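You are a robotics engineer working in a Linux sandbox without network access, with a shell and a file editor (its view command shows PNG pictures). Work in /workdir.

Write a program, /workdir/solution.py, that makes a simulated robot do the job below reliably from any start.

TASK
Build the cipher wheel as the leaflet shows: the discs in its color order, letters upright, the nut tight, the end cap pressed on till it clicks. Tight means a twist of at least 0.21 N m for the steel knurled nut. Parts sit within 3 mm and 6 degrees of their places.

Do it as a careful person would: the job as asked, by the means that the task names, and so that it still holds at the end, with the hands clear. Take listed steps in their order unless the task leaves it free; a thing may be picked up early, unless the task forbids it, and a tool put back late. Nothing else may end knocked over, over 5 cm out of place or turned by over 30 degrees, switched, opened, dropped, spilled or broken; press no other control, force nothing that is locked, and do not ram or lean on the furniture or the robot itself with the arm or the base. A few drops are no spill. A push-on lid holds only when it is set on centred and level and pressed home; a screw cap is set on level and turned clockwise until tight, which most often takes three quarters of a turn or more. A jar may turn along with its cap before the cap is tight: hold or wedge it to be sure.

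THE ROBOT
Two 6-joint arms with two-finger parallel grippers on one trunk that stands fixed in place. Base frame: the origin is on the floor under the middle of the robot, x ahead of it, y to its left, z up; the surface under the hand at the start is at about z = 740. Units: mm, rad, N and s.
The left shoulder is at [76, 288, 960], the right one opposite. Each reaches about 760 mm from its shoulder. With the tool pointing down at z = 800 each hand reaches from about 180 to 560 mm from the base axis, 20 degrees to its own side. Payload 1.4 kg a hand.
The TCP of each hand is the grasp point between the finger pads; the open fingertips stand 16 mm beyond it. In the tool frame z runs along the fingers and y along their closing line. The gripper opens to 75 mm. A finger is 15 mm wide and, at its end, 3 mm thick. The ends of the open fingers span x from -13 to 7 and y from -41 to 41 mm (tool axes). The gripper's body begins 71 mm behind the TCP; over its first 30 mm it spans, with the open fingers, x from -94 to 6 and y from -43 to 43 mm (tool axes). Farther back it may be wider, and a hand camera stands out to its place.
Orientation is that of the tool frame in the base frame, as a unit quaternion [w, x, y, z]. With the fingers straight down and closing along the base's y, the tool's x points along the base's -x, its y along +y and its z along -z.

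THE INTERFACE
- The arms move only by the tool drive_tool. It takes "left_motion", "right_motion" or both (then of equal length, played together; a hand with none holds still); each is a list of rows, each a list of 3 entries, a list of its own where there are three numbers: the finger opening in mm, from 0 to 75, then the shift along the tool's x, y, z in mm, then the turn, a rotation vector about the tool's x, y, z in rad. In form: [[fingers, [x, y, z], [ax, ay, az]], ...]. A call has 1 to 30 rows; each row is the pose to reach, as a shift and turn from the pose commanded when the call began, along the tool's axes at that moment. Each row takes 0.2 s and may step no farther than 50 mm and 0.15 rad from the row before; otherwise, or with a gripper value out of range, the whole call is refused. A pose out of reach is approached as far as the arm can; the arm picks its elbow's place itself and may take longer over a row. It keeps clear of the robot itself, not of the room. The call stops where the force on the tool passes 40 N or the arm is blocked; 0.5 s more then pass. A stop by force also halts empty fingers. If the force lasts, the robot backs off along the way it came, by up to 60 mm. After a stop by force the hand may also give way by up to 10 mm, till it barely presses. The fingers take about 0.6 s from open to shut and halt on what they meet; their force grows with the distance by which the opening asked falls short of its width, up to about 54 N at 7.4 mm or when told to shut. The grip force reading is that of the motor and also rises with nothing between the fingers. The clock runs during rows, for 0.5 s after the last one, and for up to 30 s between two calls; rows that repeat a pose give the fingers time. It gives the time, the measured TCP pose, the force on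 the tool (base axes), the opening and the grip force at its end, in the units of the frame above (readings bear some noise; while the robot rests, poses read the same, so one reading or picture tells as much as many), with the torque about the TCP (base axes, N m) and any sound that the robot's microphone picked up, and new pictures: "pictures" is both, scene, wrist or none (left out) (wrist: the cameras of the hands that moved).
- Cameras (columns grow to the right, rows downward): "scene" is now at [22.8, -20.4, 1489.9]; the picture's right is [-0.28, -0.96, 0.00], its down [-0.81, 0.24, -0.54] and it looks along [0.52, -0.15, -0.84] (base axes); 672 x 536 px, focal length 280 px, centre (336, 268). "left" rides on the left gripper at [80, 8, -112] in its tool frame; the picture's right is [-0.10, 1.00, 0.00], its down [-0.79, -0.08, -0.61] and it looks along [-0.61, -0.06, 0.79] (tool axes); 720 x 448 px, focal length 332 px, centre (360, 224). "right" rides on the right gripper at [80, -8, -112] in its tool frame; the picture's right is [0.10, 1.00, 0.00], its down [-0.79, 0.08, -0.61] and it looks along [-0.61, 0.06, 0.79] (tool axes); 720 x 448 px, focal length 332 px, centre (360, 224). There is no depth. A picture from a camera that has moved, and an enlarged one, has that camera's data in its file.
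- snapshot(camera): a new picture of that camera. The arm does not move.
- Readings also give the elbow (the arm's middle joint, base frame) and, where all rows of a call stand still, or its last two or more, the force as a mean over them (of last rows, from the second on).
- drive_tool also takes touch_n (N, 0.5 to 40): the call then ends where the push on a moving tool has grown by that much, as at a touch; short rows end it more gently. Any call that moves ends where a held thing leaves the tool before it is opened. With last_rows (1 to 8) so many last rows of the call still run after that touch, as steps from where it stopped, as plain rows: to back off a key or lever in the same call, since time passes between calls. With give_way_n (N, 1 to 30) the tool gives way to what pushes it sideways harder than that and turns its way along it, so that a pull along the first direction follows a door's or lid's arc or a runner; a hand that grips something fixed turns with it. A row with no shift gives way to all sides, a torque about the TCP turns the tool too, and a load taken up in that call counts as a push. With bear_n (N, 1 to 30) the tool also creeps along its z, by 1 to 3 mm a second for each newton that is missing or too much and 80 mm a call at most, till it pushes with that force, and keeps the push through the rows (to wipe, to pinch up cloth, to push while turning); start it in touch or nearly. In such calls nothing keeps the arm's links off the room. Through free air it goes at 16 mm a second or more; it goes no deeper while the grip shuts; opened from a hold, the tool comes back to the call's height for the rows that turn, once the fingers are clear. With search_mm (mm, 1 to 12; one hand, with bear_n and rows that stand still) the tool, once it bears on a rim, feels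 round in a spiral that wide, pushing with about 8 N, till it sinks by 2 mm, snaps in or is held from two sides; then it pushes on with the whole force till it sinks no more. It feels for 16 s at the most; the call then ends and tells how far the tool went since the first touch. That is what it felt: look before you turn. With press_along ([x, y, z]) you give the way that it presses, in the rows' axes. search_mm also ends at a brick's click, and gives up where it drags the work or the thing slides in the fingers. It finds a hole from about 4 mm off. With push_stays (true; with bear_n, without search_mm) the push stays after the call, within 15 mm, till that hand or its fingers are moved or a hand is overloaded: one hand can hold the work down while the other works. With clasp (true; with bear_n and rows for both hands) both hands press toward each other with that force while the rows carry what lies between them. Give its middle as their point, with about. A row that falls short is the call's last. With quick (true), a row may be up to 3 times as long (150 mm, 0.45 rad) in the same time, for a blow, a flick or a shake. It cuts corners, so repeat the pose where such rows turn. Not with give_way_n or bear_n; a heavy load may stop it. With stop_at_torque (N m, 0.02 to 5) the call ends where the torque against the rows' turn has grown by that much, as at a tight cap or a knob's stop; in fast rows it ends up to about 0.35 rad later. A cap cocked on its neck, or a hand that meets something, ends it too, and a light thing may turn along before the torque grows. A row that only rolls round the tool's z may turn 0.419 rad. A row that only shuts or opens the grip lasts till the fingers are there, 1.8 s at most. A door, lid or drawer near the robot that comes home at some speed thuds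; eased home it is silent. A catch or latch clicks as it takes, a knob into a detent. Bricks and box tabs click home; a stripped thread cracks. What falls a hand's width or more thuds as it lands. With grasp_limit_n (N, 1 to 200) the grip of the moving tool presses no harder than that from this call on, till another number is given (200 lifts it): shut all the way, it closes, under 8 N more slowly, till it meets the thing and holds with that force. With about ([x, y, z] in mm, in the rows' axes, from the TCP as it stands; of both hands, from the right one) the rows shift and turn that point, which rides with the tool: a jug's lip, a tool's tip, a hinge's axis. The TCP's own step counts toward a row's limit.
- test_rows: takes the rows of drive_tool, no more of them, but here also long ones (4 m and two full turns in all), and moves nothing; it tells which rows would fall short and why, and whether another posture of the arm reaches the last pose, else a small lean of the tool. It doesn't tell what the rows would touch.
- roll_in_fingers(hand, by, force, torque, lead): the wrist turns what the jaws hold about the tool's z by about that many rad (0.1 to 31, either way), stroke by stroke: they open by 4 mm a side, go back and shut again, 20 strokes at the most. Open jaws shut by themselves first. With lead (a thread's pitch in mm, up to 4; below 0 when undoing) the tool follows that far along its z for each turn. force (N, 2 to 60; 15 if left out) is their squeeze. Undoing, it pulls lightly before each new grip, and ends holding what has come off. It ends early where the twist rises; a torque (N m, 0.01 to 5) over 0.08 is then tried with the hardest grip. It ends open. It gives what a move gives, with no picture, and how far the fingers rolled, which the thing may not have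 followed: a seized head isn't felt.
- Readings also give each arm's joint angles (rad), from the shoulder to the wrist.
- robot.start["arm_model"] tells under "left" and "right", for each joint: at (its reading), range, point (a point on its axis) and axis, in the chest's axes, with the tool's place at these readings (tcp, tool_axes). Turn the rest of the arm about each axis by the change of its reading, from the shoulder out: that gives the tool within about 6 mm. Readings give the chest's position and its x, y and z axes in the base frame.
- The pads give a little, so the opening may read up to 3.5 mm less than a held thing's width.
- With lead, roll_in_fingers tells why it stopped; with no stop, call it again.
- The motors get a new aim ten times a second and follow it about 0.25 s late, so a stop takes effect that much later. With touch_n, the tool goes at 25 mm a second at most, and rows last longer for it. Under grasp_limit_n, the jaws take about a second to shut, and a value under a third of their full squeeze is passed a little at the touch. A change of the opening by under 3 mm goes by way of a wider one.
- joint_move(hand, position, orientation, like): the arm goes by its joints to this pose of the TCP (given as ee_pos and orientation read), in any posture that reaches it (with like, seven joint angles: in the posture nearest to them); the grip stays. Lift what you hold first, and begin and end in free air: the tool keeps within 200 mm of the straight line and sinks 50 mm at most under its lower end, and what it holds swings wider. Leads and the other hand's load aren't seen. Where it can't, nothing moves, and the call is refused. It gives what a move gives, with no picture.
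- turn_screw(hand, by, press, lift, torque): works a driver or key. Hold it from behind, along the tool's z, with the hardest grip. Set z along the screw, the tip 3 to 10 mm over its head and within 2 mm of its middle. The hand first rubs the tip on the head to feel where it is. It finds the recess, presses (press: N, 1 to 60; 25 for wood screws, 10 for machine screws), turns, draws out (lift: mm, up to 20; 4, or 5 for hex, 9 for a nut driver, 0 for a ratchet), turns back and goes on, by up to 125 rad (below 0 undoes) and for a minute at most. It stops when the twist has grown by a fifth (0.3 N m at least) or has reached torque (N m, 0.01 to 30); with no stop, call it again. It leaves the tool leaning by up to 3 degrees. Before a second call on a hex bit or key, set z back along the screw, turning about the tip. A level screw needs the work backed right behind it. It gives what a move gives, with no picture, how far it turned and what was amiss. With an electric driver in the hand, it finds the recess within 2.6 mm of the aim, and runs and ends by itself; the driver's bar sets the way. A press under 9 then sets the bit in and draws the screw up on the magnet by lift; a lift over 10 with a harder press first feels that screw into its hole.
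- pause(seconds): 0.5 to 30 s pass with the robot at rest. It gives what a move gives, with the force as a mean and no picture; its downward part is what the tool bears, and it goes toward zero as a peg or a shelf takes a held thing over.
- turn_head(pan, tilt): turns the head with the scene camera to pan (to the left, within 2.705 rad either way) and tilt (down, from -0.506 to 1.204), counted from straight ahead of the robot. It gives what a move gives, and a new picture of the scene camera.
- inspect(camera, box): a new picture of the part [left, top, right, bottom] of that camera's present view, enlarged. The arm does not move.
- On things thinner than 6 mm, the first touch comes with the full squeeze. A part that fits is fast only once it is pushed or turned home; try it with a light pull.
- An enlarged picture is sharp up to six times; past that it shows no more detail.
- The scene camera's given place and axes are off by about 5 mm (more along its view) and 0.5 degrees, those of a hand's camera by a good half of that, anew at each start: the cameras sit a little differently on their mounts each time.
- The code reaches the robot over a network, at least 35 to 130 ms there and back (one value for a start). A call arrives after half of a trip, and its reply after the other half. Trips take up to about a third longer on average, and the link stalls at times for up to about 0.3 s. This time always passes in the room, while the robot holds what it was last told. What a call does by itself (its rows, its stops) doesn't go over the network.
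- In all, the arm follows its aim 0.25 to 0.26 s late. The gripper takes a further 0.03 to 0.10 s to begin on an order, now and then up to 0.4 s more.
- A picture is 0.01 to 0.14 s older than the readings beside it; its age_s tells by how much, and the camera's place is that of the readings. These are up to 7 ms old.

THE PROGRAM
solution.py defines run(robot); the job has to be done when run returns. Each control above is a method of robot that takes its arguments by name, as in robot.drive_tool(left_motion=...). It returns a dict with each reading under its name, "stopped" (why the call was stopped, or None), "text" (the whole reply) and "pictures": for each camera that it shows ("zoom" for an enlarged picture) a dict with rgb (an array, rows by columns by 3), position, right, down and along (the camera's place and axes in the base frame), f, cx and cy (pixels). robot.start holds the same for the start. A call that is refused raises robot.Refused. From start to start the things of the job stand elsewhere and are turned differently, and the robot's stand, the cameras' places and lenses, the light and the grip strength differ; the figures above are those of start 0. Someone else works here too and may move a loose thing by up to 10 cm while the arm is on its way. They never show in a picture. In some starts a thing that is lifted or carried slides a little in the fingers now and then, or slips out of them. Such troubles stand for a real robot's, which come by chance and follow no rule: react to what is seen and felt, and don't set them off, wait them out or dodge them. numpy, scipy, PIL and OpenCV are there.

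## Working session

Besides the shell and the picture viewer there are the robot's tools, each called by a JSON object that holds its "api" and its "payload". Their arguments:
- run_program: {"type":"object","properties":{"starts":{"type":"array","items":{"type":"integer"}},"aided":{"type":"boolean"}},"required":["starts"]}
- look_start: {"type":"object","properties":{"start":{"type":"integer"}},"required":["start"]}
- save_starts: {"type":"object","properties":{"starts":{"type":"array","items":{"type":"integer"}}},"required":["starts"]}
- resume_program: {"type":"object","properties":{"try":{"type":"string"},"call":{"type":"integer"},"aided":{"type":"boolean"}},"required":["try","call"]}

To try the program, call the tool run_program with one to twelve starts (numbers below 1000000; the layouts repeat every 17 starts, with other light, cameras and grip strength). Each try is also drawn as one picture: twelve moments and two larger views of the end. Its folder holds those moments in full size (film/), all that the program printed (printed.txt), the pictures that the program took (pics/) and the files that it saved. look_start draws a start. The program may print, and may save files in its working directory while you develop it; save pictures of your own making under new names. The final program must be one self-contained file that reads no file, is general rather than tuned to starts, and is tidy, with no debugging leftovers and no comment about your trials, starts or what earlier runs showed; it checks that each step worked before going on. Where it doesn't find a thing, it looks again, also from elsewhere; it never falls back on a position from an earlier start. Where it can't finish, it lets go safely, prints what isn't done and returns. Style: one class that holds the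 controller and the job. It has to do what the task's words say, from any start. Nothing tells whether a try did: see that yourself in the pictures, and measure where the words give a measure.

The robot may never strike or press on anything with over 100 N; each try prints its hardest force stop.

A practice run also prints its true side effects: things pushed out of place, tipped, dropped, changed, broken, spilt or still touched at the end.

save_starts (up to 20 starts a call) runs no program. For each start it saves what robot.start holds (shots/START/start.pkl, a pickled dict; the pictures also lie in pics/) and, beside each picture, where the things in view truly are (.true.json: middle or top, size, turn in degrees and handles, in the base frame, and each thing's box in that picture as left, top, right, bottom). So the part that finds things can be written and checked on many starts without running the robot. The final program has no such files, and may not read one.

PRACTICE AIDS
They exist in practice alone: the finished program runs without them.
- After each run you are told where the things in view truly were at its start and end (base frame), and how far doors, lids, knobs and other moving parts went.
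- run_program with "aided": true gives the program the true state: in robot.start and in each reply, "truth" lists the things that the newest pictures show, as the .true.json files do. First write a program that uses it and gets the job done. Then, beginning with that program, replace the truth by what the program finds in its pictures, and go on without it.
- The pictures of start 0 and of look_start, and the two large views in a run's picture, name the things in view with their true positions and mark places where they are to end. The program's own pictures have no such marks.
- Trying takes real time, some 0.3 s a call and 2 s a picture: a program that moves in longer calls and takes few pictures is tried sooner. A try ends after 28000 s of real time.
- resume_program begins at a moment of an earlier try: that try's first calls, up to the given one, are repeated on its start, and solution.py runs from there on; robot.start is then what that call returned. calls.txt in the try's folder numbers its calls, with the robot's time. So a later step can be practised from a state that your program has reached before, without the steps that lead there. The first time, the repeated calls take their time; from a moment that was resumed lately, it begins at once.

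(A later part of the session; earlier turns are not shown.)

```bash
cd /workdir; cat src/a_head.py; sed -n 1,560p src/e_job.py
```

```text
"""Builds the cipher wheel with two arms: discs, posts, bridge, nut and end cap on the foot.

The head camera finds the parts. A hand camera then measures each part before it is grasped, and
again, together with the foot, before it is set on. Lengths are in mm, angles in rad. A tool pose
is the vector (x, y, z, yaw, tilt, side); a part's origin is the middle of its underside.
"""
import math
from collections import namedtuple
from functools import partial
from itertools import product
from types import SimpleNamespace

import cv2
import numpy as np
from scipy import ndimage
from scipy.spatial import ConvexHull, cKDTree
from scipy.spatial.transform import Rotation

DEGREE = math.pi / 180
UP = np.array([0.0, 0.0, 1.0])
TABLE = 740.0
SIDE = {"left": 1, "right": -1}

# The leaflet's order of the discs, from the foot up.
DISC_ORDER = ("blue", "yellow", "red", "white", "purple", "orange", "teal")

# Hue, hue tolerance, saturation range and brightness range of the surfaces.
COLOURS = {
    "blue": (216, 18, 0.40, 1.0, 0.10, 1.0),
    "yellow": (50, 11, 0.40, 1.0, 0.25, 1.0),
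    "red": (3, 8, 0.42, 1.0, 0.20, 1.0),
    "white": (0, 180, 0.0, 0.25, 0.35, 1.0),
    "purple": (272, 25, 0.28, 1.0, 0.12, 1.0),
    "orange": (27, 8, 0.68, 1.0, 0.20, 1.0),
    "teal": (177, 16, 0.40, 1.0, 0.20, 1.0),
    "steel": (0, 180, 0.0, 0.27, 0.10, 1.0),
    "maple": (47, 14, 0.15, 0.56, 0.30, 1.0),
    "green": (128, 48, 0.12, 0.60, 0.06, 0.60),
    "brass": (36, 20, 0.70, 1.0, 0.10, 1.0),
    "gold": (41, 11, 0.45, 1.0, 0.15, 1.0),
    "grey": (0, 180, 0.0, 0.32, 0.12, 0.75),
}

# An upright cylinder (size: radius) or box (size: half length, half width), centred at x on the
# part's long axis. Holes in its top are (x, radius); bevel rounds its (lower, upper) rim; bands are
# the colours of its side, from the bottom up.
Solid = namedtuple("Solid", "low high size colour x holes bevel bands", defaults=(0.0, (), (0.0, 0.0), ()))

PLATE_TOP, AXLE_TOP, DISC_HEIGHT, TENON, POST_SPAN, HOLDER_SPAN = 16.6, 140.5, 12.0, 9.6, 40.0, 24.0
PLATE = Solid(0, PLATE_TOP, (60, 40), "green", holes=((-POST_SPAN, 4), (POST_SPAN, 4)))
HOLDER = Solid(0, 16, (45, 17), "grey", holes=((-HOLDER_SPAN, 4), (HOLDER_SPAN, 4)))
DISC = Solid(0, DISC_HEIGHT, (24,), None, holes=((0, 4.3),), bevel=(1.0, 1.0))
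BRIDGE = Solid(0, 10, (52, 12), "maple", holes=((-POST_SPAN, 4.3), (0, 4.3), (POST_SPAN, 4.3)))
NUT = Solid(3.4, 14, (14.4,), "steel", holes=((0, 4.4),))
CAP = Solid(0, 20, (7.7,), "white", bevel=(0.0, 6.8))
POST = (Solid(TENON, 95.6, (6.8,), "brass"), Solid(0, TENON, (3.9,), None, bevel=(3.0, 0.0)),
        Solid(95.6, 106.3, (3.9,), "gold", bevel=(0.0, 3.0)))
# What shows of a post that stands in a hole.
SET_POST = (POST[0], POST[2]._replace(colour=None))
POST_MIDDLE = 52.6 * UP
# The leaflet stands like a tent: its printed leaf, how that leans, and how far the prop reaches behind the ridge.
LEAF, LEAF_SLOPE, LEAF_PROP = Solid(-1, 0, (153, 210), "white"), 60 * DEGREE, 42.0

# Heights above the foot's underside.
POST_SEAT, BRIDGE_SEAT, THREAD_BOTTOM, NUT_SEAT, THREAD_TOP, CAP_SEAT = 7.0, 103.4, 110.4, 113.4, 120.5, 131.0
# The axle would meet the palm if a disc were carried lower; from here it slides down.
DISC_RELEASE = 66.0
# The nut is let go just above the thread: in a firm grip, it would jolt the foot as it takes.
NUT_RELEASE = THREAD_TOP + 6
# A part arrives this far above where it goes in.
HOVER = 18.0
# A part that leans more than the first is grasped across its slope; past the second, it is on its side.
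ASLANT, TOPPLED = 0.2, 1.0
# The tool's greatest tilt while a post in the fingers stands on the table.
STEEPEST = 62 * DEGREE
NUT_LEAD = 1.25
# In N m: the twist that counts as tight, and what the wrist's friction adds to its reading.
NUT_TWIST, WRIST_FRICTION = 0.21, 0.07

# Points of the tool: the middle of the pads near their ends, the ends' corners, and corners of the open hand.
PAD = np.array([-2.0, 0.0, 10.0])
FINGERTIPS = np.array([[6.0, 0.0, 16.0], [-8.0, 0.0, 16.0]])
HAND = np.array([(x, sign * y, z) for sign in (-1, 1) for x, y, z in (
    (7, 42, 16), (-13, 42, 16), (7, 50, -14), (-28, 50, -14), (7, 62, -28), (-60, 64, -28), (-94, 64, -66),
    (112, 32, -98), (112, 32, -140))], float)
# The hand camera's place, and the angle between the fingers and its line of sight to their ends.
CAMERA, CAMERA_SLANT = np.array([80.0, 0.0, -112.0]), 32 * DEGREE
# The front and the top of the robot's stand.
STAND_FRONT, STAND_TOP = 166.0, 856.0


# ---------------------------------------------------------------- the job

TILTS = np.arange(-30, 41, 5) * DEGREE
STROKE_TILTS = np.arange(0, 31, 5) * DEGREE
TURNS = np.arange(-180, 180, 10) * DEGREE
# Where a part is tried, in turn, around the place at which it seems to go in.
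OFFSETS = np.vstack([np.zeros((2, 3)), circle(0, 0, 3, np.array([0, 3, 1, 4, 2, 5]) * math.pi / 3)])
# The match at which a thing counts as seen, as seen in its place on the foot, and as plainly seen.
SURE, SEATED, PLAIN = 0.22, 0.25, 0.33
# How far the lean of an arm may change over a short way.
STEADY = 0.15 * DEGREE
TRIES = 9


def make_thing(name, solids, width=0.0, opening=0.0, tip=0.0, seat=0.0, **more):
    """A thing of the job. It is grasped with the fingertips at the height tip, where it is width wide.

    On the foot it belongs at x. Its underside meets the foot at the height entry, is let go at lowest,
    after it has been lowered by fall, and ends at seat. A part is adrift from when it is grasped until
    it is known to stand again: if it leaves the fingers meanwhile, it may lie anyhow, most likely near its
    trail, the last stretch along which it was carried. Misses are places where it was looked for in vain
    or out of reach, and balks are poses in which the fingers did not get down beside it.
    """
    usual = {"place": None, "last_place": None, "slot": None, "last_slot": None, "adrift": False, "trail": None,
             "misses": [], "balks": [], "x": 0.0, "entry": AXLE_TOP, "lowest": seat, "rise": 44, "tilt": 26 * DEGREE,
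             "offsets": (0,), "plain": PLAIN}
    thing = SimpleNamespace(name=name, solids=solids, width=width, opening=opening, tip=tip, seat=seat, **usual | more)
    thing.fall = thing.entry + HOVER - thing.lowest
    return thing


def first_good(plans):
    """The first of the plans that costs little, or else the cheapest; None if there is none."""
    tried = []
    for plan in filter(None, plans):
        tried.append(plan)
        if plan.cost < 6:
            break
    return min(tried, key=lambda plan: plan.cost, default=None)


class CipherWheelBuilder:
    def __init__(self, robot):
        self.robot, self.state, self.random = robot, robot.start, np.random.default_rng(0)
        self.arms = [SimpleNamespace(name=name, side=side, lean=np.eye(3), shift=np.zeros(3), camera=None,
                                     opening=75.0, held=None, grip=None, grasp=None, parked=False)
                     for name, side in SIDE.items()]
        self.foot = make_thing("foot", foot_solids(), 7.8, 50, 85, rise=20)
        self.holder = make_thing("post holder", [])
        self.discs = [make_thing(f"{colour} disc", [DISC._replace(colour=colour)], 47, 66, 2.5, seat,
                                 lowest=max(seat, DISC_RELEASE))
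                      for colour, seat in zip(DISC_ORDER, PLATE_TOP + DISC_HEIGHT * np.arange(len(DISC_ORDER)))]
        self.posts = [make_thing(f"{name} post", list(POST), 13, 30, 83, POST_SEAT, entry=PLATE_TOP, tilt=31 * DEGREE,
                                 slot=sign * HOLDER_SPAN, x=sign * POST_SPAN)
                      for name, sign in (("first", 1), ("second", -1))]
        self.bridge = make_thing("bridge", [BRIDGE], 23, 45, 2, BRIDGE_SEAT, offsets=spread(40, 20), plain=0.55)
        self.nut = make_thing("nut", [NUT], 28, 52, 3, THREAD_TOP, lowest=NUT_RELEASE)
        self.cap = make_thing("end cap", [CAP], 14.4, 40, 5, CAP_SEAT)
        self.built, self.nut_height, self.heard, self.setbacks = [], THREAD_TOP, "", 0
        self.scene, self.table, self.clutter = None, None, np.zeros((0, 3))
        self.surveyed, self.calibrated = False, False
        self.update_models()

    # ---- the map

    def update_models(self):
        self.holder.solids = holder_solids([post.slot for post in self.posts if post.slot])
        self.foot.solids = foot_solids([disc.solids[0].colour for disc in self.discs if disc in self.built],
                                       [post.x for post in self.posts if post in self.built], self.bridge in self.built,
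                                       self.nut_height if self.nut in self.built else None, self.cap in self.built)

    def loose_things(self):
        """The things that are on the table by themselves, the larger ones first."""
        things = [self.foot, self.holder, self.bridge, *self.discs, self.nut, self.cap]
        things += [post for post in self.posts if post.adrift]
        return [thing for thing in things if thing not in self.built and not self.arm_with(thing)]

    def arm_with(self, part):
        return next((arm for arm in self.arms if arm.held is part), None)

    def nearer_arm(self, point):
        return min(self.arms, key=lambda arm: radius_of(arm, point))

    def slot_place(self, slot):
        return frame(to_world(self.holder.place, [slot, 0, HOLDER.high - TENON]), axes=self.holder.place.axes)

    def place_of(self, part):
        return self.slot_place(part.slot) if part.slot else part.place

    def is_toppled(self, part):
        return lean_of(self.place_of(part)) > TOPPLED

    def seat_of(self, part, height):
        return frame(to_world(self.foot.place, [part.x, 0, height]), axes=self.foot.place.axes)

    def obstacles(self, without=None):
        points = np.vstack([self.clutter] + [to_world(thing.place, surface_points(thing.solids))
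                                             for thing in self.loose_things() if thing.place])
        if without is None or self.place_of(without) is None:
            return points
        local = to_local(self.place_of(without), points)
        return points[np.all([solid_distance(solid, local) > 1 for solid in without.solids], axis=0)]

    def in_the_open(self, points):
        """Those points that are not behind the leaflet: it may hide things, and its drawings look like the parts."""
        return points[pixels_at(self.scene.behind_leaflet, project(self.scene, points)) == 0]

    def table_spots(self, spacing):
        return self.in_the_open(grid(np.arange(260, 560, spacing), np.arange(-340, 440, spacing), [TABLE]))

    def likely(self, origins, thing):
        """Those origins at which the thing would not overlap another one; for a dropped part, those near its trail."""
        origins = self.in_the_open(origins)
        if thing.adrift:
            return origins[cKDTree(thing.trail[:, :2]).query(origins[:, :2])[0] < 70 + 60 * self.setbacks]
        for other in self.loose_things():
            if other is not thing and other.place and not other.adrift:
                distance = solid_distance(other.solids[0], to_local(other.place, origins))
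                origins = origins[distance > thing.solids[0].size[-1] - 8]
        return origins

    def lies_flat(self, thing, place):
        """Whether at that place the thing is on its side, with nothing but the table under it."""
        axis = np.linspace(0, max(solid.high for solid in thing.solids) * UP, 12)
        under = to_world(place, axis) * [1, 1, 0] + (TABLE + 5) * UP
        return abs(place.axes[2, 2]) < ASLANT and all(
            solid_distance(other.solids[0], to_local(other.place, under)).min() > 0
            for other in self.loose_things() if other.place and other is not thing)

    def give_up_slots(self):
        """Where the holder is not found with its posts, they count as knocked out of it."""
        for post in self.posts:
            if post.slot:
                post.last_slot, post.slot, post.adrift, post.trail = post.slot, None, True, np.array(self.holder.misses)
        self.holder.misses.clear()
        self.update_models()

    def set_place(self, thing, seen, earlier):
        if not thing.adrift:
            thing.place = standing(seen, earlier)
        elif thing in self.posts and seen.axes[:, 2] @ (earlier or seen).axes[:, 2] < -0.5:
            thing.place = end_for_end(seen)
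        else:
            thing.place = seen if is_angular(thing.solids) else sloping(seen)

    # ---- moving

    def tool(self, arm):
        w, x, y, z = self.state[arm.name + "_orientation"]
        return frame(self.state[arm.name + "_ee_pos"] + arm.shift,
                     axes=arm.lean @ Rotation.from_quat([x, y, z, w]).as_matrix())

    def pose(self, arm):
        return pose_of(arm, self.tool(arm))

    def gap(self, arm):
        return self.state[arm.name + "_finger_gap"]

    def held_place(self, arm):
        return placed_in(self.tool(arm), arm.grip)

    def drive(self, arm, rows, look=False, **options):
        """Plays the rows (opening, shift, turn) and returns why they were stopped, if they were."""
        rows = [[float(opening), list(map(float, shift)), list(map(float, turn))] for opening, shift, turn in rows]
        start = arm.held and self.held_place(arm)
        options[arm.name + "_motion"] = rows
        self.state = self.robot.drive_tool(pictures="wrist" if look else "none", **options)
        self.heard += str(self.state.get("heard") or "")
        arm.opening, arm.parked = rows[-1][0], False
        if arm.held:
            arm.held.trail = np.linspace(start.origin, self.held_place(arm).origin, 21)
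            if self.gap(arm) < arm.held.width - 4:
                lost, arm.held = arm.held, None
                raise RuntimeError(f"the {lost.name} has slipped out of the fingers")
        return self.state["stopped"]

    def move(self, arm, *corners, opening=None, then=None, speed=40, look=False, **options):
        """Goes through the poses at that opening, and then to another one. An arm that is held up eases off."""
        opening = arm.opening if opening is None else opening
        start = self.pose(arm)
        poses = eased(np.array([start, *corners]), speed)
        for first in range(0, len(poses), 18):
            chunk, axes = poses[first:first + 18], axes_of(start)
            turns = Rotation.from_matrix(axes.T @ axes_of(chunk)).as_rotvec()
            rows = [(opening, shift, turn) for shift, turn in zip((chunk - start)[:, :3] @ arm.lean.T @ axes, turns)]
            last = first + 18 >= len(poses)
            if last and (look or then is not None):
                rows.append((opening if then is None else then, *rows[-1][1:]))
            stopped = self.drive(arm, rows, look and last, **options)
            if stopped:
                raise RuntimeError(f"the {arm.name} arm was stopped on its way ({stopped})")
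            start = chunk[-1]
            lag = (self.tool(arm).origin - start[:3]) @ arm.lean.T @ axes_of(start)
            if np.linalg.norm(lag) > (55 if arm.held is self.foot else 25):
< truncated lines 286-401 >
...   arm.grasp = arm.grip
            paint_solids(view.clear, view, arm.held.solids, seen, 0, 2)
        hide_hand(view, tool, self.gap(arm) / 2)
        return view

    def plain_hand_view(self, arm):
        pictures = self.state["pictures"]
        if arm.name not in pictures:
            pictures.update(self.robot.snapshot(camera=arm.name)["pictures"])
        view, tool = make_view(pictures[arm.name]), self.tool(arm)
        if arm.camera:
            vars(view).update(vars(placed_in(tool, arm.camera)))
        return view, tool

    def sight(self, arm, thing, reach, lean=None):
        """Measures a thing with the hand camera, looking wider if it has been moved. Returns the view."""
        view = self.hand_view(arm)
        lean = lean or (1.5 if thing is self.foot else 0.7) * DEGREE
        rise = max(4, min(10, 0.4 * thing.solids[0].size[0])) if reach > 10 else 4
        find = partial(locate_foot if thing is self.foot else locate, rise=rise, lean=lean)
        find = locate_fallen if thing.adrift else find

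        def convinces(place, least):
            return place.match > least or thing is self.foot and place.quality > 0.6

        seen = find(view, thing.solids, thing.place, reach)
        if not convinces(seen, thing.plain):
            middle = to_world(thing.place, thing.solids[0].high / 2 * UP)[:2]
            origins = self.likely(grid(middle[0] + spread(135, 3), middle[1] + spread(135, 3), [TABLE]), thing)
            self.hide_lookalikes(view, thing)
            for start in search_table(view, thing.solids, origins, 2):
                elsewhere = find(view, thing.solids, start if thing.adrift else standing(start, thing.place), 6)
                if elsewhere.match > seen.match and convinces(elsewhere, PLAIN):
                    seen = elsewhere
        if not convinces(seen, SURE) or self.is_taken(thing, seen):
            thing.misses.append(thing.place.origin)
            raise RuntimeError(f"the {thing.name} is not where it was seen")
        if thing in self.posts and self.lies_flat(thing, seen):
            seen = locate(view, thing.solids, levelled(seen), 8, 8, 0.3 * DEGREE)
        thing.adrift &= thing in self.posts or lean_of(seen) > 0.1 or seen.origin[2] > TABLE + 6
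        self.note(arm, view, thing, seen, turned(np.cross(seen.axes[:, 2], UP)) if thing is self.foot else np.eye(3))
        thing.misses.clear()
        return view

    def glance(self, arm, thing, rise):
        """Measures a thing once more from close by, unless it is hidden or in deep shade there."""
        view = self.hand_view(arm)
        seen = locate(view, thing.solids, thing.place, 5, rise, (2 if thing.adrift else 0.7) * DEGREE)
        if seen.match > PLAIN:
            self.note(arm, view, thing, seen, np.eye(3))

    def note(self, arm, view, thing, seen, turn):
        """Enters a sighting in the map. A thing on the table also corrects the arm's height, and its lean by turn."""
        pivot = self.tool(arm).origin
        height = height_of(thing.solids, seen) if thing.adrift else (pivot + turn @ (seen.origin - pivot))[2] - TABLE
        if height < 7 or not thing.adrift or self.lies_flat(thing, seen):
            for place in (view, seen):
                place.origin, place.axes = pivot + turn @ (place.origin - pivot) - height * UP, turn @ place.axes
            arm.lean, arm.shift = turn @ arm.lean, arm.shift - height * UP
        self.set_place(thing, seen, thing.place)

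    def viewpoint(self, arm, point, unrest=0.0):
        """A pose from which the hand camera sees the point; unrest varies the choice."""
        poses = holding_poses(point + 160 * UP, bearing_of(arm, point) + spread(60, 10) * DEGREE, TILTS[TILTS >= 0])
        poses[:, :2] -= (50 + 200 * poses[:, 4:5]) * np.c_[np.cos(poses[:, 3]), np.sin(poses[:, 3])]
        shifts = np.pad(np.vstack([np.zeros(3), circle(0, 30, 70, np.arange(6) * math.pi / 3)]), ((0, 0), (0, 3)))
        plans = []
        for shift in shifts:
            costs = holding_costs(arm, poses + shift, -15, 85, self.obstacles()) + 4 * shift.any()
            costs += np.minimum(viewing_costs(poses + shift, point), 20) + unrest * self.random.random(len(costs))
            plans.append(SimpleNamespace(cost=costs.min(), pose=poses[costs.argmin()] + shift))
        return min(plans, key=lambda plan: plan.cost).pose

    def look_at(self, point, unrest=0.0):
        """Takes the nearer hand's camera to where it sees the point, and returns that arm."""
        arm = self.nearer_arm(point)
        self.travel(arm, self.viewpoint(arm, point, unrest), None if arm.held else 75)
        return arm

    def require(self, thing):
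        """Searches the table with the hand cameras for a thing that the head has not found."""
        if thing.place:
            return
        points = grid([300, 460], [-200, 0, 200, 360], [TABLE])
        if thing.last_place:
            points = points[np.argsort(np.linalg.norm(points - thing.last_place.origin, axis=1))]
        if thing.adrift:
            points = np.vstack([thing.trail[[len(thing.trail) // 2, -1, 0]] * [1, 1, 0] + TABLE * UP, points])
        for look, point in enumerate(self.likely(points, thing) if self.calibrated else ()):
            view = self.hand_view(self.look_at(point, look + self.setbacks))
            origins = self.likely(grid(point[0] + spread(170, 3), point[1] + spread(170, 3), [TABLE]), thing)
            best = max(self.candidates(view, thing, origins), key=lambda seen: seen.match, default=None)
            if best and best.match > 2 * SURE:
                self.set_place(thing, best, None)
                self.update_clutter()
                return
        raise RuntimeError(f"the {thing.name} is not to be seen")

    def hide_lookalikes(self, view, thing):
        """Much else looks like a dropped post, so what is known is left out when one is looked for."""
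        for other in self.loose_things() if thing in self.posts else ():
            if other.place and other is not thing:
                paint_solids(view.clear, view, other.solids[other in (self.foot, self.holder):], other.place, 0, 6)

    def candidates(self, view, part, origins):
        if not part.adrift:
            return search_table(view, part.solids, origins)
        self.hide_lookalikes(view, part)
        starts = sorted(search_table(view, part.solids, origins), key=lambda seen: -seen.match)[:2]
        if part in self.posts and self.holder.place:
            starts.append(self.slot_place(part.last_slot))
        found = [locate_fallen(view, part.solids, start, 10) for start in starts]
        return [seen for seen in found if not self.is_taken(part, seen)]

    def is_taken(self, thing, place):
        """Whether the place is that of the axle or of another post, and so not the dropped thing's."""
        others = [self.seat_of(post, 0) if post in self.built else self.holder.place and self.place_of(post)
                  for post in self.posts if post is not thing]
        middle = to_world(place, thing.solids[0].high / 2 * UP)
        return thing.adrift and any(np.hypot(*(middle - other.origin)[:2]) < 17
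                                    for other in filter(None, [self.foot.place, *others]))

    def shows_seated(self, arm, part, reach):
        """Discs have to be told apart by colour; for the other parts, the outline counts most."""
        view, solids = self.sight(arm, self.foot, reach), moved(part.solids, part.seat, part.x)
        colour = shown_colour(view, solids[-1], self.foot.place)
        view.screens = [(self.foot.solids, self.foot.place)]
        return showing(view, solids, self.foot.place) * (colour if part in self.discs else 0.7 + 0.3 * colour) > SEATED

    def confirm_seated(self, part, arm=None):
        """Looks, from several sides if need be, whether the part is in its place on the foot, and notes it if so."""
        self.built.append(part)
        self.update_models()
        seated, middle = False, self.foot.place.origin + 60 * UP
        try:
            seated = arm and self.shows_seated(arm, part, 8) or any(
                self.shows_seated(self.look_at(middle, unrest), part, 14) for unrest in (3, 6))
        finally:
            if not seated:
                self.built.remove(part)
                self.update_models()
        return seated

    def measure_errors(self, arm):
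        """Finds the camera's place by the fingertips, and returns the arm's lean and shift as judged by the foot."""
        for attempt in range(3):
            self.travel(arm, self.viewpoint(arm, self.foot.place.origin, 3 * attempt), 75)
            view, tool = self.plain_hand_view(arm)
            tips = fit_fingertips(view, tool, self.gap(arm) / 2)
            if tips.quality < 0.5:
                continue
            arm.camera = seen_from(frame(tips.origin, axes=tool.axes), view)
            view = self.hand_view(arm)
            plate = locate(view, [PLATE], self.foot.place, 45, 16, 4 * DEGREE)
            seen = locate_foot(view, self.foot.solids, plate, 8, 8, 3 * DEGREE)
            if seen.match > PLAIN:
                lean = self.foot.place.axes @ seen.axes.T
                return lean, self.foot.place.origin - tool.origin - lean @ (seen.origin - tool.origin)
        raise RuntimeError(f"the {arm.name} camera does not show the foot and the fingertips")

    def calibrate(self):
        """Brings both hands into line with the head's map. That counts only if the foot has stayed put meanwhile."""
        before = self.foot.place
        errors = [self.measure_errors(arm) for arm in self.arms]
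        self.survey()
        corners = outline(PLATE, 0)[0]
        if not self.foot.place or abs(to_world(self.foot.place, corners) - to_world(before, corners)).max() > 5:
            raise RuntimeError("the foot has been moved")
        for arm, (lean, shift) in zip(self.arms, errors):
            arm.lean, arm.shift = lean, shift
        self.calibrated = True

    # ---- choosing hand and pose

    def is_directed(self, part, place):
        """Whether the fingers have to close on the part from two given sides."""
        return part is self.bridge or lean_of(place) > ASLANT

    def holds(self, arm, part, place, rise, opening, offset):
        """The poses in which the arm could hold the part at that place, and their costs, by tilt and yaw."""
        yaws = yaw_of(place) + (np.array([0, math.pi]) if self.is_directed(part, place) else TURNS)
        bearing = bearing_of(arm, place.origin)
        poses = gripping_poses(part, place, bearing + wrapped(yaws - bearing), TILTS, offset)
        costs = holding_costs(arm, poses, rise, opening, self.obstacles(part)) + self.unrest(len(poses))
        costs += viewing_costs(raised(poses, rise), to_world(place, part.solids[0].high * UP))
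        costs += sum(15 * (stride(poses - balk) < 130) for balk in part.balks)
        x, _, z = (-place.axes[:, 2] @ axes_of(poses)).T
        costs += (surplus(abs(np.arctan2(x, z)), STEEPEST - 0.1) / 0.06) ** 2
        return poses.reshape(len(TILTS), -1, 6), costs.reshape(len(TILTS), -1)

    def unrest(self, count):
        """Random costs, so that a step is tried in another way after each setback."""
        return 1.5 * self.setbacks * (self.random.random(count) + self.random.random())

    def plan_transfer(self, part, target, rise, tilts=(-1, 1)):
        """The best arm to bring the part to the target, and its pose for taking it; None if there is none.

        The tool's tilt must suit the target too, unless the part is swivelled in the fingers or stood up on the way.
        """
        best, askew = SimpleNamespace(cost=np.inf), (TILTS < tilts[0]) | (TILTS > tilts[1])
        for arm, offset in product(self.arms, part.offsets):
            poses, take = self.holds(arm, part, self.place_of(part), part.rise, part.opening, offset)
            _, put = self.holds(arm, part, target, rise, part.width + 12, offset)
            put[askew] = put[~askew].min() + 12 if part in self.posts else np.inf
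            if self.is_toppled(part):
                put[:] = put.min()
            costs = take[:, :, None] + put[:, None, :] + 0.5 * arm.parked + math.sqrt(2 * abs(offset))
            if part is self.foot:
                costs[:, ~np.eye(len(TURNS), dtype=bool)] = np.inf
            choice = np.unravel_index(costs.argmin(), costs.shape)[:2]
            if costs.min() < best.cost:
                best = SimpleNamespace(cost=costs.min(), arm=arm, take=poses[choice], take_cost=take[choice],
                                       offset=offset)
        return best if best.cost < np.inf else None

    def plan_relay(self, part, site):
        targets = self.free_places(part, self.nearer_arm(part.place.origin), site)
        return first_good(self.plan_transfer(part, target, part.rise) for target in targets)

    def plan_assembly(self, part):
        """The plan for taking the part straight to the foot; None if it is better moved to a handier place first."""
        plan = self.plan_transfer(part, self.seat_of(part, part.lowest), part.fall, (-11 * DEGREE, part.tilt))
        detour = plan and plan.take_cost > 12 and part not in self.posts and self.plan_relay(part, self.foot.place)
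        return None if detour and detour.cost + 5 < plan.take_cost else plan

    def free_places(self, part, carrier, site):
        """Free places for the part from where it can be taken to the foot's site, the best first."""
        spots = self.table_spots(10)
        size, builder = np.hypot(*(part.solids[0].size + (0,))[:2]), self.nearer_arm(site.origin)
        taken = np.vstack([self.obstacles(part), to_world(site, surface_points(self.foot.solids))])
        room = cKDTree(taken[:, :2]).query(spots[:, :2])[0] - size
        headroom = cKDTree(taken).query(spots + 130 * UP)[0]
        border = depth_inside(self.table, spots) - size
        costs = 10 * (shortfall(room, 40) + shortfall(headroom, 90) + shortfall(border, 40))
        costs += 100 * (np.minimum(room, border) < 12)
        costs += (surplus(radius_of(carrier, spots), 490) + surplus(radius_of(builder, spots), 450)) / 20
        costs += np.linalg.norm(spots - (part.place or part.last_place).origin, axis=1) / 1000
        for _ in range(6):
            spot = spots[costs.argmin()]
            costs[np.linalg.norm(spots - spot, axis=1) < 40] = np.inf
            yield frame(spot, bearing_of(carrier, spot))

    def plan_site(self):
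        """The place for the foot from which the arms reach it and the parts best, and the parts that are in its way."""
        here = self.foot.place
        sites = np.vstack([here.origin, grid(np.arange(280, 520, 10), spread(200, 10), [TABLE])])
        radii = np.array([radius_of(arm, sites) for arm in self.arms])
        costs = np.linalg.norm(sites - here.origin, axis=1) / 150 + 2.0 * (np.arange(len(sites)) > 0)
        costs += surplus(radii, 470).sum(0) / 80 + surplus(radii.min(0), 460) / 25 + 20 * (radii.min(0) > 505)
```

```bash
cd /workdir; sed -n 560,1084p src/e_job.py
```

```text
        costs += surplus(radii, 470).sum(0) / 80 + surplus(radii.min(0), 460) / 25 + 20 * (radii.min(0) > 505)
        plate = PLATE._replace(high=200)
        blocking = {}
        for thing in self.loose_things()[1:]:
            points = to_world(thing.place, surface_points(thing.solids[:1]))
            room = solid_distance(plate, (points - sites[:, None]) @ here.axes).min(1)
            direct = np.any([(radius < 520) & (radius_of(arm, thing.place.origin) < 575)
                             for arm, radius in zip(self.arms, radii)], axis=0)
            blocking[thing.name] = room < 14
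            if thing is self.holder:
                costs[1:] += 100 * shortfall(room[1:], 40)
                costs += 20 * ~direct
            else:
                costs += 1.5 * (blocking[thing.name] | ~direct)
        fixed = self.clutter[self.clutter[:, 2] < TABLE + 20]
        room = cKDTree(fixed[:, :2]).query(sites[1:, :2])[0] - math.hypot(*PLATE.size)
        costs[1:] += 10 * shortfall(room, 20) + 100 * shortfall(depth_inside(self.table, sites[1:]), 90)
        best = costs.argmin()
        in_the_way = [part for part in self.loose_things()[2:] if best and blocking[part.name][best]]
        return frame(sites[best], axes=here.axes), in_the_way

    # ---- handling

    def take(self, part, planner):
        """Grasps and lifts the part as the planner says, planning anew if it lies elsewhere. Returns the arm."""
        for _ in range(4):
            plan, axis = planner(), self.place_of(part).axes[:, 2]
            if plan is None:
                part.misses.append(self.place_of(part).origin)
                return None
            self.travel(plan.arm, raised(plan.take, part.rise), part.opening)
            self.sight(plan.arm, self.holder if part.slot else part, 18)
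            change = self.grasp_pose(part, plan) - plan.take
            if np.linalg.norm(change[:3]) < 15 and abs(change[3]) < 0.2 and self.place_of(part).axes[:, 2] @ axis > 0.8:
                self.grasp(plan.arm, part, plan)
                return plan.arm
        raise RuntimeError(f"the {part.name} does not stay in its place")

    def grasp_pose(self, part, plan):
        place, yaw = self.place_of(part), plan.take[3]
        if self.is_directed(part, place):
            yaw += wrapped(yaw_of(place) - yaw, math.pi)
        return gripping_poses(part, place, [yaw], [plan.take[4]], plan.offset)[0]

    def check_grip(self, arm, part):
        if abs(self.gap(arm) - part.width) > 2.5:
            raise RuntimeError(f"the fingers have not closed on the {part.name}")

    def close_in(self, arm, part, plan):
        """Lowers the open fingers round the part and shuts them. For a low part they first feel for the table."""
        above = min(max(solid.high for solid in part.solids) - part.tip + 8, part.rise)
        self.move(arm, raised(self.grasp_pose(part, plan), above))
        landmark = self.holder if part.slot else part
        low = tip_height(self.grasp_pose(part, plan)) < 5.5

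        def height():
            return tip_height(self.pose(arm)) if low else (self.pose(arm) - self.grasp_pose(part, plan))[2]

        for force in (4, 8):
            touched = self.feel_down(arm, height() + 8 * low, force, look=True) and low
            if height() > 6:
                self.glance(arm, landmark, 10)
            if height() < 6:
                break
        else:
            part.balks.append(plan.take)
            raise RuntimeError(f"the fingers do not get down beside the {part.name}")
        if touched:
            arm.shift = arm.shift - height() * UP
        self.glance(arm, landmark, 0.5 if touched else 3)
        goal = np.r_[raised(self.grasp_pose(part, plan), low)[:4], self.pose(arm)[4:]]
        if touched and self.is_toppled(part):
            goal[2] = self.pose(arm)[2]
        self.move(arm, goal, then=0, grasp_limit_n=200)

    def grasp(self, arm, part, plan):
        """Grasps the part, lifts it and measures how it sits in the fingers."""
        self.close_in(arm, part, plan)
        part.last_place, part.last_slot = self.place_of(part), part.slot or part.last_slot
        if not part.adrift:
            part.trail = part.last_place.origin[None]
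        part.place, part.slot, part.adrift, part.balks = None, None, part is not self.foot, []
        self.update_models()
        self.check_grip(arm, part)
        grip = seen_from(self.tool(arm), part.last_place)
        squared = turned(np.cross(grip.axes[:, 2], unit(grip.axes[:, 2] * [1, 0, 1])))
        arm.held = part
        arm.grip = arm.grasp = frame(grip.origin * [1, 0, 1], axes=squared @ grip.axes)
        self.move(arm, raised(self.pose(arm), 42 if part is self.foot else 28), speed=15, look=True)
        if part is not self.foot and lean_of(part.last_place) < TOPPLED:
            self.hand_view(arm, 1.6)
            arm.grasp = arm.grip

    def upright_tilt(self, arm):
        """The tool's tilt at which its load is upright."""
        x, _, z = -arm.grip.axes[:, 2]
        return math.atan2(x, z)

    def holds_by_top(self, arm):
        return np.linalg.norm(arm.grip.origin - PAD) > arm.held.tip - 10

    def holds_well(self, arm):
        return -16 * DEGREE < self.upright_tilt(arm) < arm.held.tilt + 8 * DEGREE and self.holds_by_top(arm)

    def airy_poses(self, arm, height, tilts):
        """Tool poses, one for each tilt, that have the pads at that height above a free spot of the table."""
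        spots, obstacles = self.table_spots(30) + height * UP, self.obstacles()
        room = np.minimum(cKDTree(obstacles[:, :2]).query(spots[:, :2])[0], depth_inside(self.table, spots))
        drawbacks = 20 * shortfall(room, 110) + np.linalg.norm(spots - self.tool(arm).origin, axis=1) / 300
        drawbacks += surplus(abs(radius_of(arm, spots) - 370), 90) / 10
        plans = []
        for k in np.argsort(drawbacks)[:16]:
            poses = holding_poses(spots[k], bearing_of(arm, spots[k]) + TURNS, tilts)
            poses[:, :3] = spots[k] - axes_of(poses) @ PAD
            costs = holding_costs(arm, poses, 25, arm.held.width, obstacles, tilt_counts=False)
            costs = costs.reshape(len(tilts), -1).max(0) + drawbacks[k]
            plans.append(SimpleNamespace(cost=costs.min(), poses=poses[costs.argmin()::len(TURNS)]))
        best = min(plans, key=lambda plan: plan.cost)
        if best.cost == np.inf:
            raise RuntimeError(f"there is no room to handle the {arm.held.name}")
        return best.poses

    def swivel(self, arm):
        """Stands the held post on the table and, with a light grip, turns the tool about the pads to a handy tilt.

        Tells whether the post is so held that it can be stood up.
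        """
        if abs(self.upright_tilt(arm)) > STEEPEST + 8 * DEGREE or not self.holds_by_top(arm):
            return False
        tilts = np.linspace(np.clip(self.upright_tilt(arm), -STEEPEST, STEEPEST), 15 * DEGREE, 5)
        poses = self.airy_poses(arm, np.linalg.norm(arm.grip.origin - PAD), tilts)
        self.travel(arm, raised(poses[0], 25), look=False)
        self.feel_down(arm, 50, 4)
        end, offset = self.held_place(arm).origin, self.pose(arm) - poses[0]
        if end[2] < TABLE - 18:
            return False
        self.drive(arm, [(0, np.zeros(3), np.zeros(3))] * 3, grasp_limit_n=1)
        try:
            self.move(arm, raised(self.pose(arm), -7), speed=20)
            for pose, step in zip(poses[1:] + offset, np.diff(poses[:, 2])):
                self.move(arm, np.r_[pose[:2], self.pose(arm)[2] + step, pose[3:]], speed=20)
        finally:
            self.set_fingers(arm, 0, grasp_limit_n=200)
            x, _, z = to_local(self.tool(arm), end) - PAD
            swing = turned([0, math.atan2(x, z) - self.upright_tilt(arm), 0])
            arm.grip = frame(PAD + swing @ (arm.grip.origin - PAD), axes=swing @ arm.grip.axes)
        self.move(arm, raised(self.pose(arm), 25), speed=15)
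        return True

    def right_post(self, arm):
        """Measures in free air how the held post sits in the fingers, and swivels it if it is askew."""
        for _ in range(3):
            hopeful = self.holds_well(arm) or self.swivel(arm)
            if not hopeful and self.upright_tilt(arm) < -STEEPEST:
                return
            self.travel(arm, self.airy_poses(arm, 155, [25 * DEGREE])[0])
            view, tool = self.plain_hand_view(arm)
            hide_hand(view, tool, self.gap(arm) / 2, front_only=True)
            arm.grip = arm.grasp = seen_from(tool, find_swung_post(view, tool, placed_in(tool, arm.grip)))
            if self.holds_well(arm) or not hopeful:
                return

    def carrying_pose(self, arm, target, yaw):
        """The tool pose near that yaw which has the held part upright at the target."""
        turn = yaw + math.pi / 2 - math.atan2(arm.grip.axes[1, 1], arm.grip.axes[1, 0])
        if is_angular(arm.held.solids):
            turn += wrapped(yaw_of(target) - turn, math.pi)
        axes = turned(turn * UP) @ arm.grip.axes.T
        return pose_of(arm, frame(target.origin - axes @ arm.grip.origin, axes=axes))

    def plan_putting(self, arm, target, rise):
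        """The best yaw of the tool for lowering the held part by rise to the target; None if it is out of reach."""
        now = self.pose(arm)[3]
        yaws = [now] if arm.held is self.foot else bearing_of(arm, target.origin) + TURNS
        poses = np.array([self.carrying_pose(arm, target, yaw) for yaw in yaws])
        costs = holding_costs(arm, poses, rise, arm.held.width + 12, self.obstacles()) + 0.1 * abs(poses[:, 3] - now)
        costs += np.minimum(viewing_costs(raised(poses, rise), target.origin), 20) + self.unrest(len(poses))
        if arm.held in self.posts:
            behind_discs = np.cos(poses[:, 3] - yaw_of(self.foot.place)) * np.sign(arm.held.x) > 0.6
            costs += 2 * behind_discs
        if costs.min() == np.inf:
            return None
        return SimpleNamespace(cost=costs.min(), yaw=poses[costs.argmin(), 3], target=target)

    def release(self, arm, rise):
        part, arm.held = arm.held, None
        self.set_fingers(arm, part.width + (7 if part in self.posts else 16))
        self.move(arm, raised(self.pose(arm), rise), speed=25, look=True)

    def put_down(self, arm, targets):
        """Sets the held part down upright at the first of the targets that suits the arm."""
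        part, clears_table = arm.held, TILTS[0] - 0.1 < self.upright_tilt(arm) < TILTS[-1] + 0.1
        plan = clears_table and first_good(self.plan_putting(arm, target, 30) for target in targets)
        if not plan:
            self.lay_down(arm)
            raise RuntimeError(f"the {part.name} has to be grasped anew")
        target = plan.target
        self.travel(arm, raised(self.carrying_pose(arm, target, plan.yaw), 30), look=False)
        for force in (10, 14) if part is self.foot else (4, 8):
            self.feel_down(arm, self.held_place(arm).origin[2] - target.origin[2] + 14, force)
            if self.held_place(arm).origin[2] < target.origin[2] + 8:
                break
        part.adrift = False
        self.set_place(part, self.held_place(arm), part.last_place)
        self.release(arm, 62 if part is self.foot else part.rise)
        self.sight(arm, part, 12)

    def lay_down(self, arm):
        """Lowers the load until it touches the table, and lets go: a post as flat as can be, all else as upright."""
        upright = self.upright_tilt(arm)
        flat = upright - math.copysign(math.pi / 2, upright) if arm.held in self.posts else upright
        tilt = np.clip(flat, TILTS[0], TILTS[-1])
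        overhang = np.linalg.norm(arm.grip.origin - PAD) * abs(math.cos(tilt - upright))
        pose = self.airy_poses(arm, 10, [tilt, TILTS[-1]])[0]
        self.travel(arm, raised(pose, overhang + 35), look=False)
        self.feel_down(arm, tip_height(self.pose(arm)) + 8, 6)
        self.release(arm, 62)

    def relay(self, part, site):
        """Moves a part to a free place that is handy for the foot's site."""
        arm = self.take(part, partial(self.plan_relay, part, site))
        if arm is None:
            raise RuntimeError(f"the {part.name} is out of reach")
        self.put_down(arm, self.free_places(part, arm, site))

    def peek(self, arm, part, plan):
        """Takes the held part to the foot, but so far aside that the camera still sees the axle's tip."""
        above = raised(self.carrying_pose(arm, plan.target, plan.yaw), part.fall)
        ahead, left = turned(above[3] * UP).T[:2]
        hidden = part.solids[0].size[0] + 9 - HOVER * math.tan(above[4] + CAMERA_SLANT)
        aside = np.outer([1, 0.5, 0], ahead) * max(hidden, 0) * (part not in self.posts)
        if part is self.bridge:
            aside = np.outer([25, -25, 0], left)
        poses = above + np.pad(aside, ((0, 0), (0, 3)))
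        self.travel(arm, poses[np.minimum(reach_margin(arm, poses), 3).argmax()])
        self.sight(arm, self.foot, 14)

    def line_up(self, arm, part, yaw, offset):
        """Brings the held part, by eye, just above where it goes in, or beside that by the offset."""
        for look in range(7):
            if not self.holds_well(arm):
                raise RuntimeError(f"the {part.name} has turned in the fingers")
            target, here = self.seat_of(part, part.entry + 6), self.pose(arm)
            target.origin += offset
            step = self.carrying_pose(arm, target, yaw) - here
            if abs(step[3:] * [is_angular(part.solids), 1, 1]).max() < (1.5 + 0.5 * look) * DEGREE:
                step = np.r_[target.origin - self.held_place(arm).origin, 0, 0, 0]
                if -4 < step[2] < 2.5:
                    step[2] = 0
                    if look and np.linalg.norm(step) < 0.7 + 0.15 * look:
                        return
            self.move(arm, here + step, speed=20, look=True)
            self.sight(arm, self.foot, 6, STEADY)

    def lower_in(self, arm, part, slack):
        """Lowers the held part by feel, and tells whether it has gone in; it may hang lower than it seems by slack.

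        A disc that binds below the thread is only held askew, and slides on once it is let go.
        """
        for force in (5, 9):
            height = self.held_place(arm).origin[2] - TABLE
            self.feel_down(arm, height - part.lowest + 6 * (part.lowest == part.seat), force)
            miss = self.held_place(arm).origin - self.seat_of(part, part.lowest).origin
            if miss[2] < max(4, slack + 2.5):
                return np.hypot(*miss[:2]) < 12
        return part in self.discs and miss[2] + part.lowest < THREAD_BOTTOM + 2 and np.hypot(*miss[:2]) < 6

    def sighting_error(self, arm, part):
        """How far off the part seems to be while it is stuck.

        If it is partly on, it is truly centred. If it rests where it should have gone in, its height is known,
        and what the picture gets wrong in that, it gets wrong along the line of sight.
        """
        view = self.sight(arm, self.foot, 6, STEADY)
        place = self.held_place(arm).origin
        ray, miss = place - view.origin, place - self.seat_of(part, part.entry).origin
        if miss[2] < -7:
            return miss * [1, 1, 0] * (np.hypot(*miss[:2]) < 6)
        return ray * miss[2] / ray[2] * (miss[2] < 10)

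    def insert(self, arm, part, plan):
        """Brings the held part to the foot and feels it in, trying round about if it does not go in at once."""
        self.peek(arm, part, plan)
        error, slack = np.zeros(3), 0
        for offset in OFFSETS:
            self.line_up(arm, part, plan.yaw, error * [1, 1, error[2] > 0] + offset)
            if self.lower_in(arm, part, slack):
                return
            error = self.sighting_error(arm, part)
            slack = max(slack, error[2])
            sunk = TABLE + part.entry - self.held_place(arm).origin[2]
            self.move(arm, raised(self.pose(arm), 8 + max(sunk, 0)), speed=15)
        raise RuntimeError(f"the {part.name} does not go on")

    def press_cap(self, arm):
        for force in (14, 22, 30):
            if "snap" not in self.heard:
                self.feel_down(arm, force + 10, force)
        if "snap" not in self.heard:
            raise RuntimeError("the end cap does not click")

    # ---- the steps

    def get_ready(self):
        """Calibrates both hands and sets the foot where they reach it."""
        self.require(self.foot)
        self.empty_hands()
        if not self.calibrated:
            self.calibrate()
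        for thing in self.loose_things():
            self.require(thing)
        site, in_the_way = self.plan_site()
        for part in in_the_way:
            self.relay(part, site)
        if np.linalg.norm(site.origin - self.foot.place.origin) > 10:
            foot = self.foot
            arm = self.take(foot, lambda: self.plan_transfer(foot, frame(site.origin, axes=foot.place.axes), 62))
            if arm is None:
                raise RuntimeError("the foot is out of reach")
            self.put_down(arm, [frame(site.origin, axes=foot.last_place.axes)])

    def fetch(self, part):
        """Returns the arm that holds the part, and its plan for setting it on the foot."""
        for _ in range(3):
            arm = self.arm_with(part)
            doubtful = arm is not None
            if not arm:
                self.empty_hands()
                self.require(self.holder if part.slot else part)
                if part in self.posts and not any(post in self.built for post in self.posts):
                    self.order_posts()
                if part in self.posts and self.is_toppled(part):
                    self.choose_top(part)
                arm = self.take(part, lambda: self.plan_assembly(part))
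            if not arm:
                if part in self.posts:
                    break
                self.relay(part, self.foot.place)
                continue
            if part in self.posts and (doubtful or not self.holds_well(arm)):
                self.right_post(arm)
            plan = self.holds_well(arm) and self.plan_putting(arm, self.seat_of(part, part.lowest), part.fall)
            if plan:
                return arm, plan
            self.empty_hands()
        raise RuntimeError(f"no hand brings the {part.name} to the foot")

    def has_landed_well(self, part):
        """Looks whether a part that has left the fingers above its seat has gone on."""
        if not part.adrift or self.arm_with(part) or part is self.cap and "snap" not in self.heard:
            return False
        passed = np.linalg.norm((part.trail - self.seat_of(part, 0).origin)[:, :2], axis=1).min() < 30
        return passed and self.confirm_seated(part)

    def add(self, part):
        self.require(self.foot)
        if self.has_landed_well(part):
            return
        (arm, plan), self.heard = self.fetch(part), ""
        self.insert(arm, part, plan)
        if part is self.cap:
            self.press_cap(arm)
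        self.release(arm, max(40, part.fall - 6))
        if not self.confirm_seated(part, arm):
            raise RuntimeError(f"the {part.name} is not seen in its place")

    def order_posts(self):
        """The first post is the one that is easier to take, and goes into the farther hole."""
        first, second = self.posts
        arm = self.nearer_arm(self.place_of(first).origin)
        if radius_of(arm, self.seat_of(first, 0).origin) < radius_of(arm, self.seat_of(second, 0).origin):
            first.x, second.x = second.x, first.x
        if first.slot and second.slot:
            costs = {}
            for _ in range(2):
                first.slot, second.slot = second.slot, first.slot
                plan = self.plan_assembly(first)
                costs[first.slot] = plan.cost if plan else np.inf
            first.slot, second.slot = sorted(costs, key=costs.get)

    def choose_top(self, post):
        """A post's ends are alike. Of a lying one, the end that is easier to grasp counts as its top."""
        def cost(place):
            post.place = place
            plan = self.plan_assembly(post)
            return plan.cost if plan else np.inf

        post.place = min([post.place, end_for_end(post.place)], key=cost)

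    def stroke_poses(self, yaws, tilts):
        return holding_poses(self.foot.place.origin + (NUT_SEAT + 5) * UP, yaws, tilts, PAD * UP)

    def plan_strokes(self):
        """The arm, tilt and range of yaws that turn the nut fastest."""
        best = SimpleNamespace(time=np.inf)
        obstacles = self.obstacles(self.foot)
        for arm in self.arms:
            yaws = bearing_of(arm, self.foot.place.origin) + spread(100, 5) * DEGREE
            for tilt in STROKE_TILTS:
                poses = self.stroke_poses(yaws, [tilt])
                free = (reach_margin(arm, poses) > 5) & (clearance(poses, obstacles, self.nut.opening) > 8)
                runs, count = ndimage.label(free)
                for run in range(1, count + 1):
                    span = yaws[runs == run]
                    time = 3.5 / (np.ptp(span) + 1e-3) + (2.8 if tilt else 1.0) + tilt + 0.1 * arm.parked
                    if time < best.time and np.ptp(span) > 0.5:
                        best = SimpleNamespace(time=time, arm=arm, tilt=tilt, first=span[-1], last=span[0])
        if best.time == np.inf:
            raise RuntimeError("no hand can turn the nut")
        return best

    def turn_about_axle(self, plan, angle, opening, **options):
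        axis = self.tool(plan.arm).axes.T @ UP if plan.tilt else -UP
        angles = np.linspace(0, angle, math.ceil(abs(angle) / (0.14 if plan.tilt else 0.26)) + 1)
        rows = [(opening, np.zeros(3), axis * turn) for turn in angles]
        return self.drive(plan.arm, rows, about=(PAD * UP).tolist(), **options)

    def open_round_nut(self, plan, yaw):
        """Opens the fingers, turns them back to the yaw and centres them on the nut."""
        self.turn_about_axle(plan, yaw - self.pose(plan.arm)[3], self.nut.opening, look=True)
        self.sight(plan.arm, self.foot, 6)
        self.move(plan.arm, self.stroke_poses([yaw], [plan.tilt])[0])

    def tighten(self):
        """Runs the nut down in strokes with a light grip, then twists it tight with a hard one."""
        self.require(self.foot)
        plan = self.plan_strokes()
        arm = plan.arm
        poses = self.stroke_poses(np.linspace(plan.last, plan.first, 9), STROKE_TILTS)
        entry = poses[holding_costs(arm, poses, 30, self.nut.opening, self.obstacles(self.foot)).argmin()]
        self.travel(arm, raised(entry, 30), self.nut.opening)
        self.sight(arm, self.foot, 14)
        self.move(arm, self.stroke_poses([entry[3]], [entry[4]])[0], speed=15)
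        self.move(arm, self.stroke_poses([entry[3]], [plan.tilt])[0], speed=25)
        for _ in range(round(9 * 2 * math.pi / (plan.first - plan.last))):
            self.open_round_nut(plan, plan.first)
            stopped = self.turn_about_axle(plan, plan.last - plan.first, 0, grasp_limit_n=12, stop_at_torque=0.12)
            self.check_grip(arm, self.nut)
            descent = NUT_LEAD * (plan.first - self.pose(arm)[3]) / (2 * math.pi)
            self.nut_height = max(NUT_SEAT, self.nut_height - descent)
            self.update_models()
            if (stopped or self.nut_height == NUT_SEAT) and self.twist_tight(plan):
                break
        else:
            raise RuntimeError("the nut does not get tight")
        self.set_fingers(arm, self.nut.opening)
        self.move(arm, self.stroke_poses([self.pose(arm)[3]], [entry[4]])[0], speed=25)
        self.move(arm, raised(self.pose(arm), 30), speed=25, look=True)
        view = self.sight(arm, self.foot, 8)
        shown = max(np.arange(NUT_SEAT, THREAD_TOP + 1), key=lambda z: showing(view, moved([NUT], z), self.foot.place))
        if min(shown, self.nut_height) > NUT_SEAT + 2.5:
            raise RuntimeError("the nut sticks above the bridge")
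        self.nut_height = NUT_SEAT
        self.update_models()

    def twist_tight(self, plan):
        """Twists the nut in small steps, leaning on it so that the foot stays put. Tells whether it is tight."""
        arm, twists = plan.arm, []
        self.open_round_nut(plan, min(plan.first, plan.last + 2.2))
        self.set_fingers(arm, 0, grasp_limit_n=200)
        self.check_grip(arm, self.nut)
        self.move(arm, raised(self.pose(arm), -10), speed=10)
        while self.pose(arm)[3] > plan.last + 0.05 and len(twists) < 30:
            axis = self.tool(arm).axes.T @ UP
            self.drive(arm, [(0, np.zeros(3), -0.08 * axis)] * 3, about=(PAD * UP).tolist())
            twists.append(self.state[arm.name + "_moment"][2])
            if len(twists) >= 3 and np.median(twists[-3:]) > NUT_TWIST + WRIST_FRICTION + 0.08:
                tight = True
                break
        else:
            tight = False
        self.move(arm, raised(self.pose(arm), 10), speed=10)
        return tight

    def back_off(self):
        """Opens the empty hands a little and lifts the hands clear of what they were working on."""
        for arm in self.arms:
            if arm.held is self.foot:
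                self.put_down(arm, [self.foot.last_place])
            elif not arm.parked:
                if not arm.held:
                    self.set_fingers(arm, min(75, max(arm.opening, self.gap(arm) + 8)))
                self.move(arm, raised(self.pose(arm), 25), speed=15)

    def empty_hands(self):
        for arm in self.arms:
            if arm.held and arm.held not in self.posts and self.foot.place:
                self.put_down(arm, self.free_places(arm.held, arm, self.foot.place))
            elif arm.held:
                self.lay_down(arm)

    def withdraw(self):
        self.empty_hands()
        for arm in self.arms:
            self.park(arm)

    def attempt(self, title, action, tries):
        """Tries the action, with a fresh look at the table after each setback, and tells whether it is done."""
        for self.setbacks in range(tries):
            try:
                if not self.surveyed:
                    if self.table is not None:
                        self.back_off()
                    self.survey()
                    self.surveyed = True
                action()
                return True
            except (RuntimeError, ValueError, self.robot.Refused) as trouble:
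                print(f"Trying to {title}: {trouble}.")
                self.surveyed = False
        return False

    def build(self):
        steps = [("set the foot within reach", self.get_ready)]
        steps += [(f"put on the {part.name}", partial(self.add, part))
                  for part in (*self.discs, *self.posts, self.bridge, self.nut)]
        steps += [("tighten the nut", self.tighten), ("press on the end cap", partial(self.add, self.cap))]
        while steps and self.attempt(*steps[0], TRIES):
            steps.pop(0)
        self.attempt("take the hands away", self.withdraw, 2)
        print("Not done: " + "; ".join(title for title, _ in steps) + "." if steps else "The cipher wheel is built.")


def run(robot):
    CipherWheelBuilder(robot).build()
```

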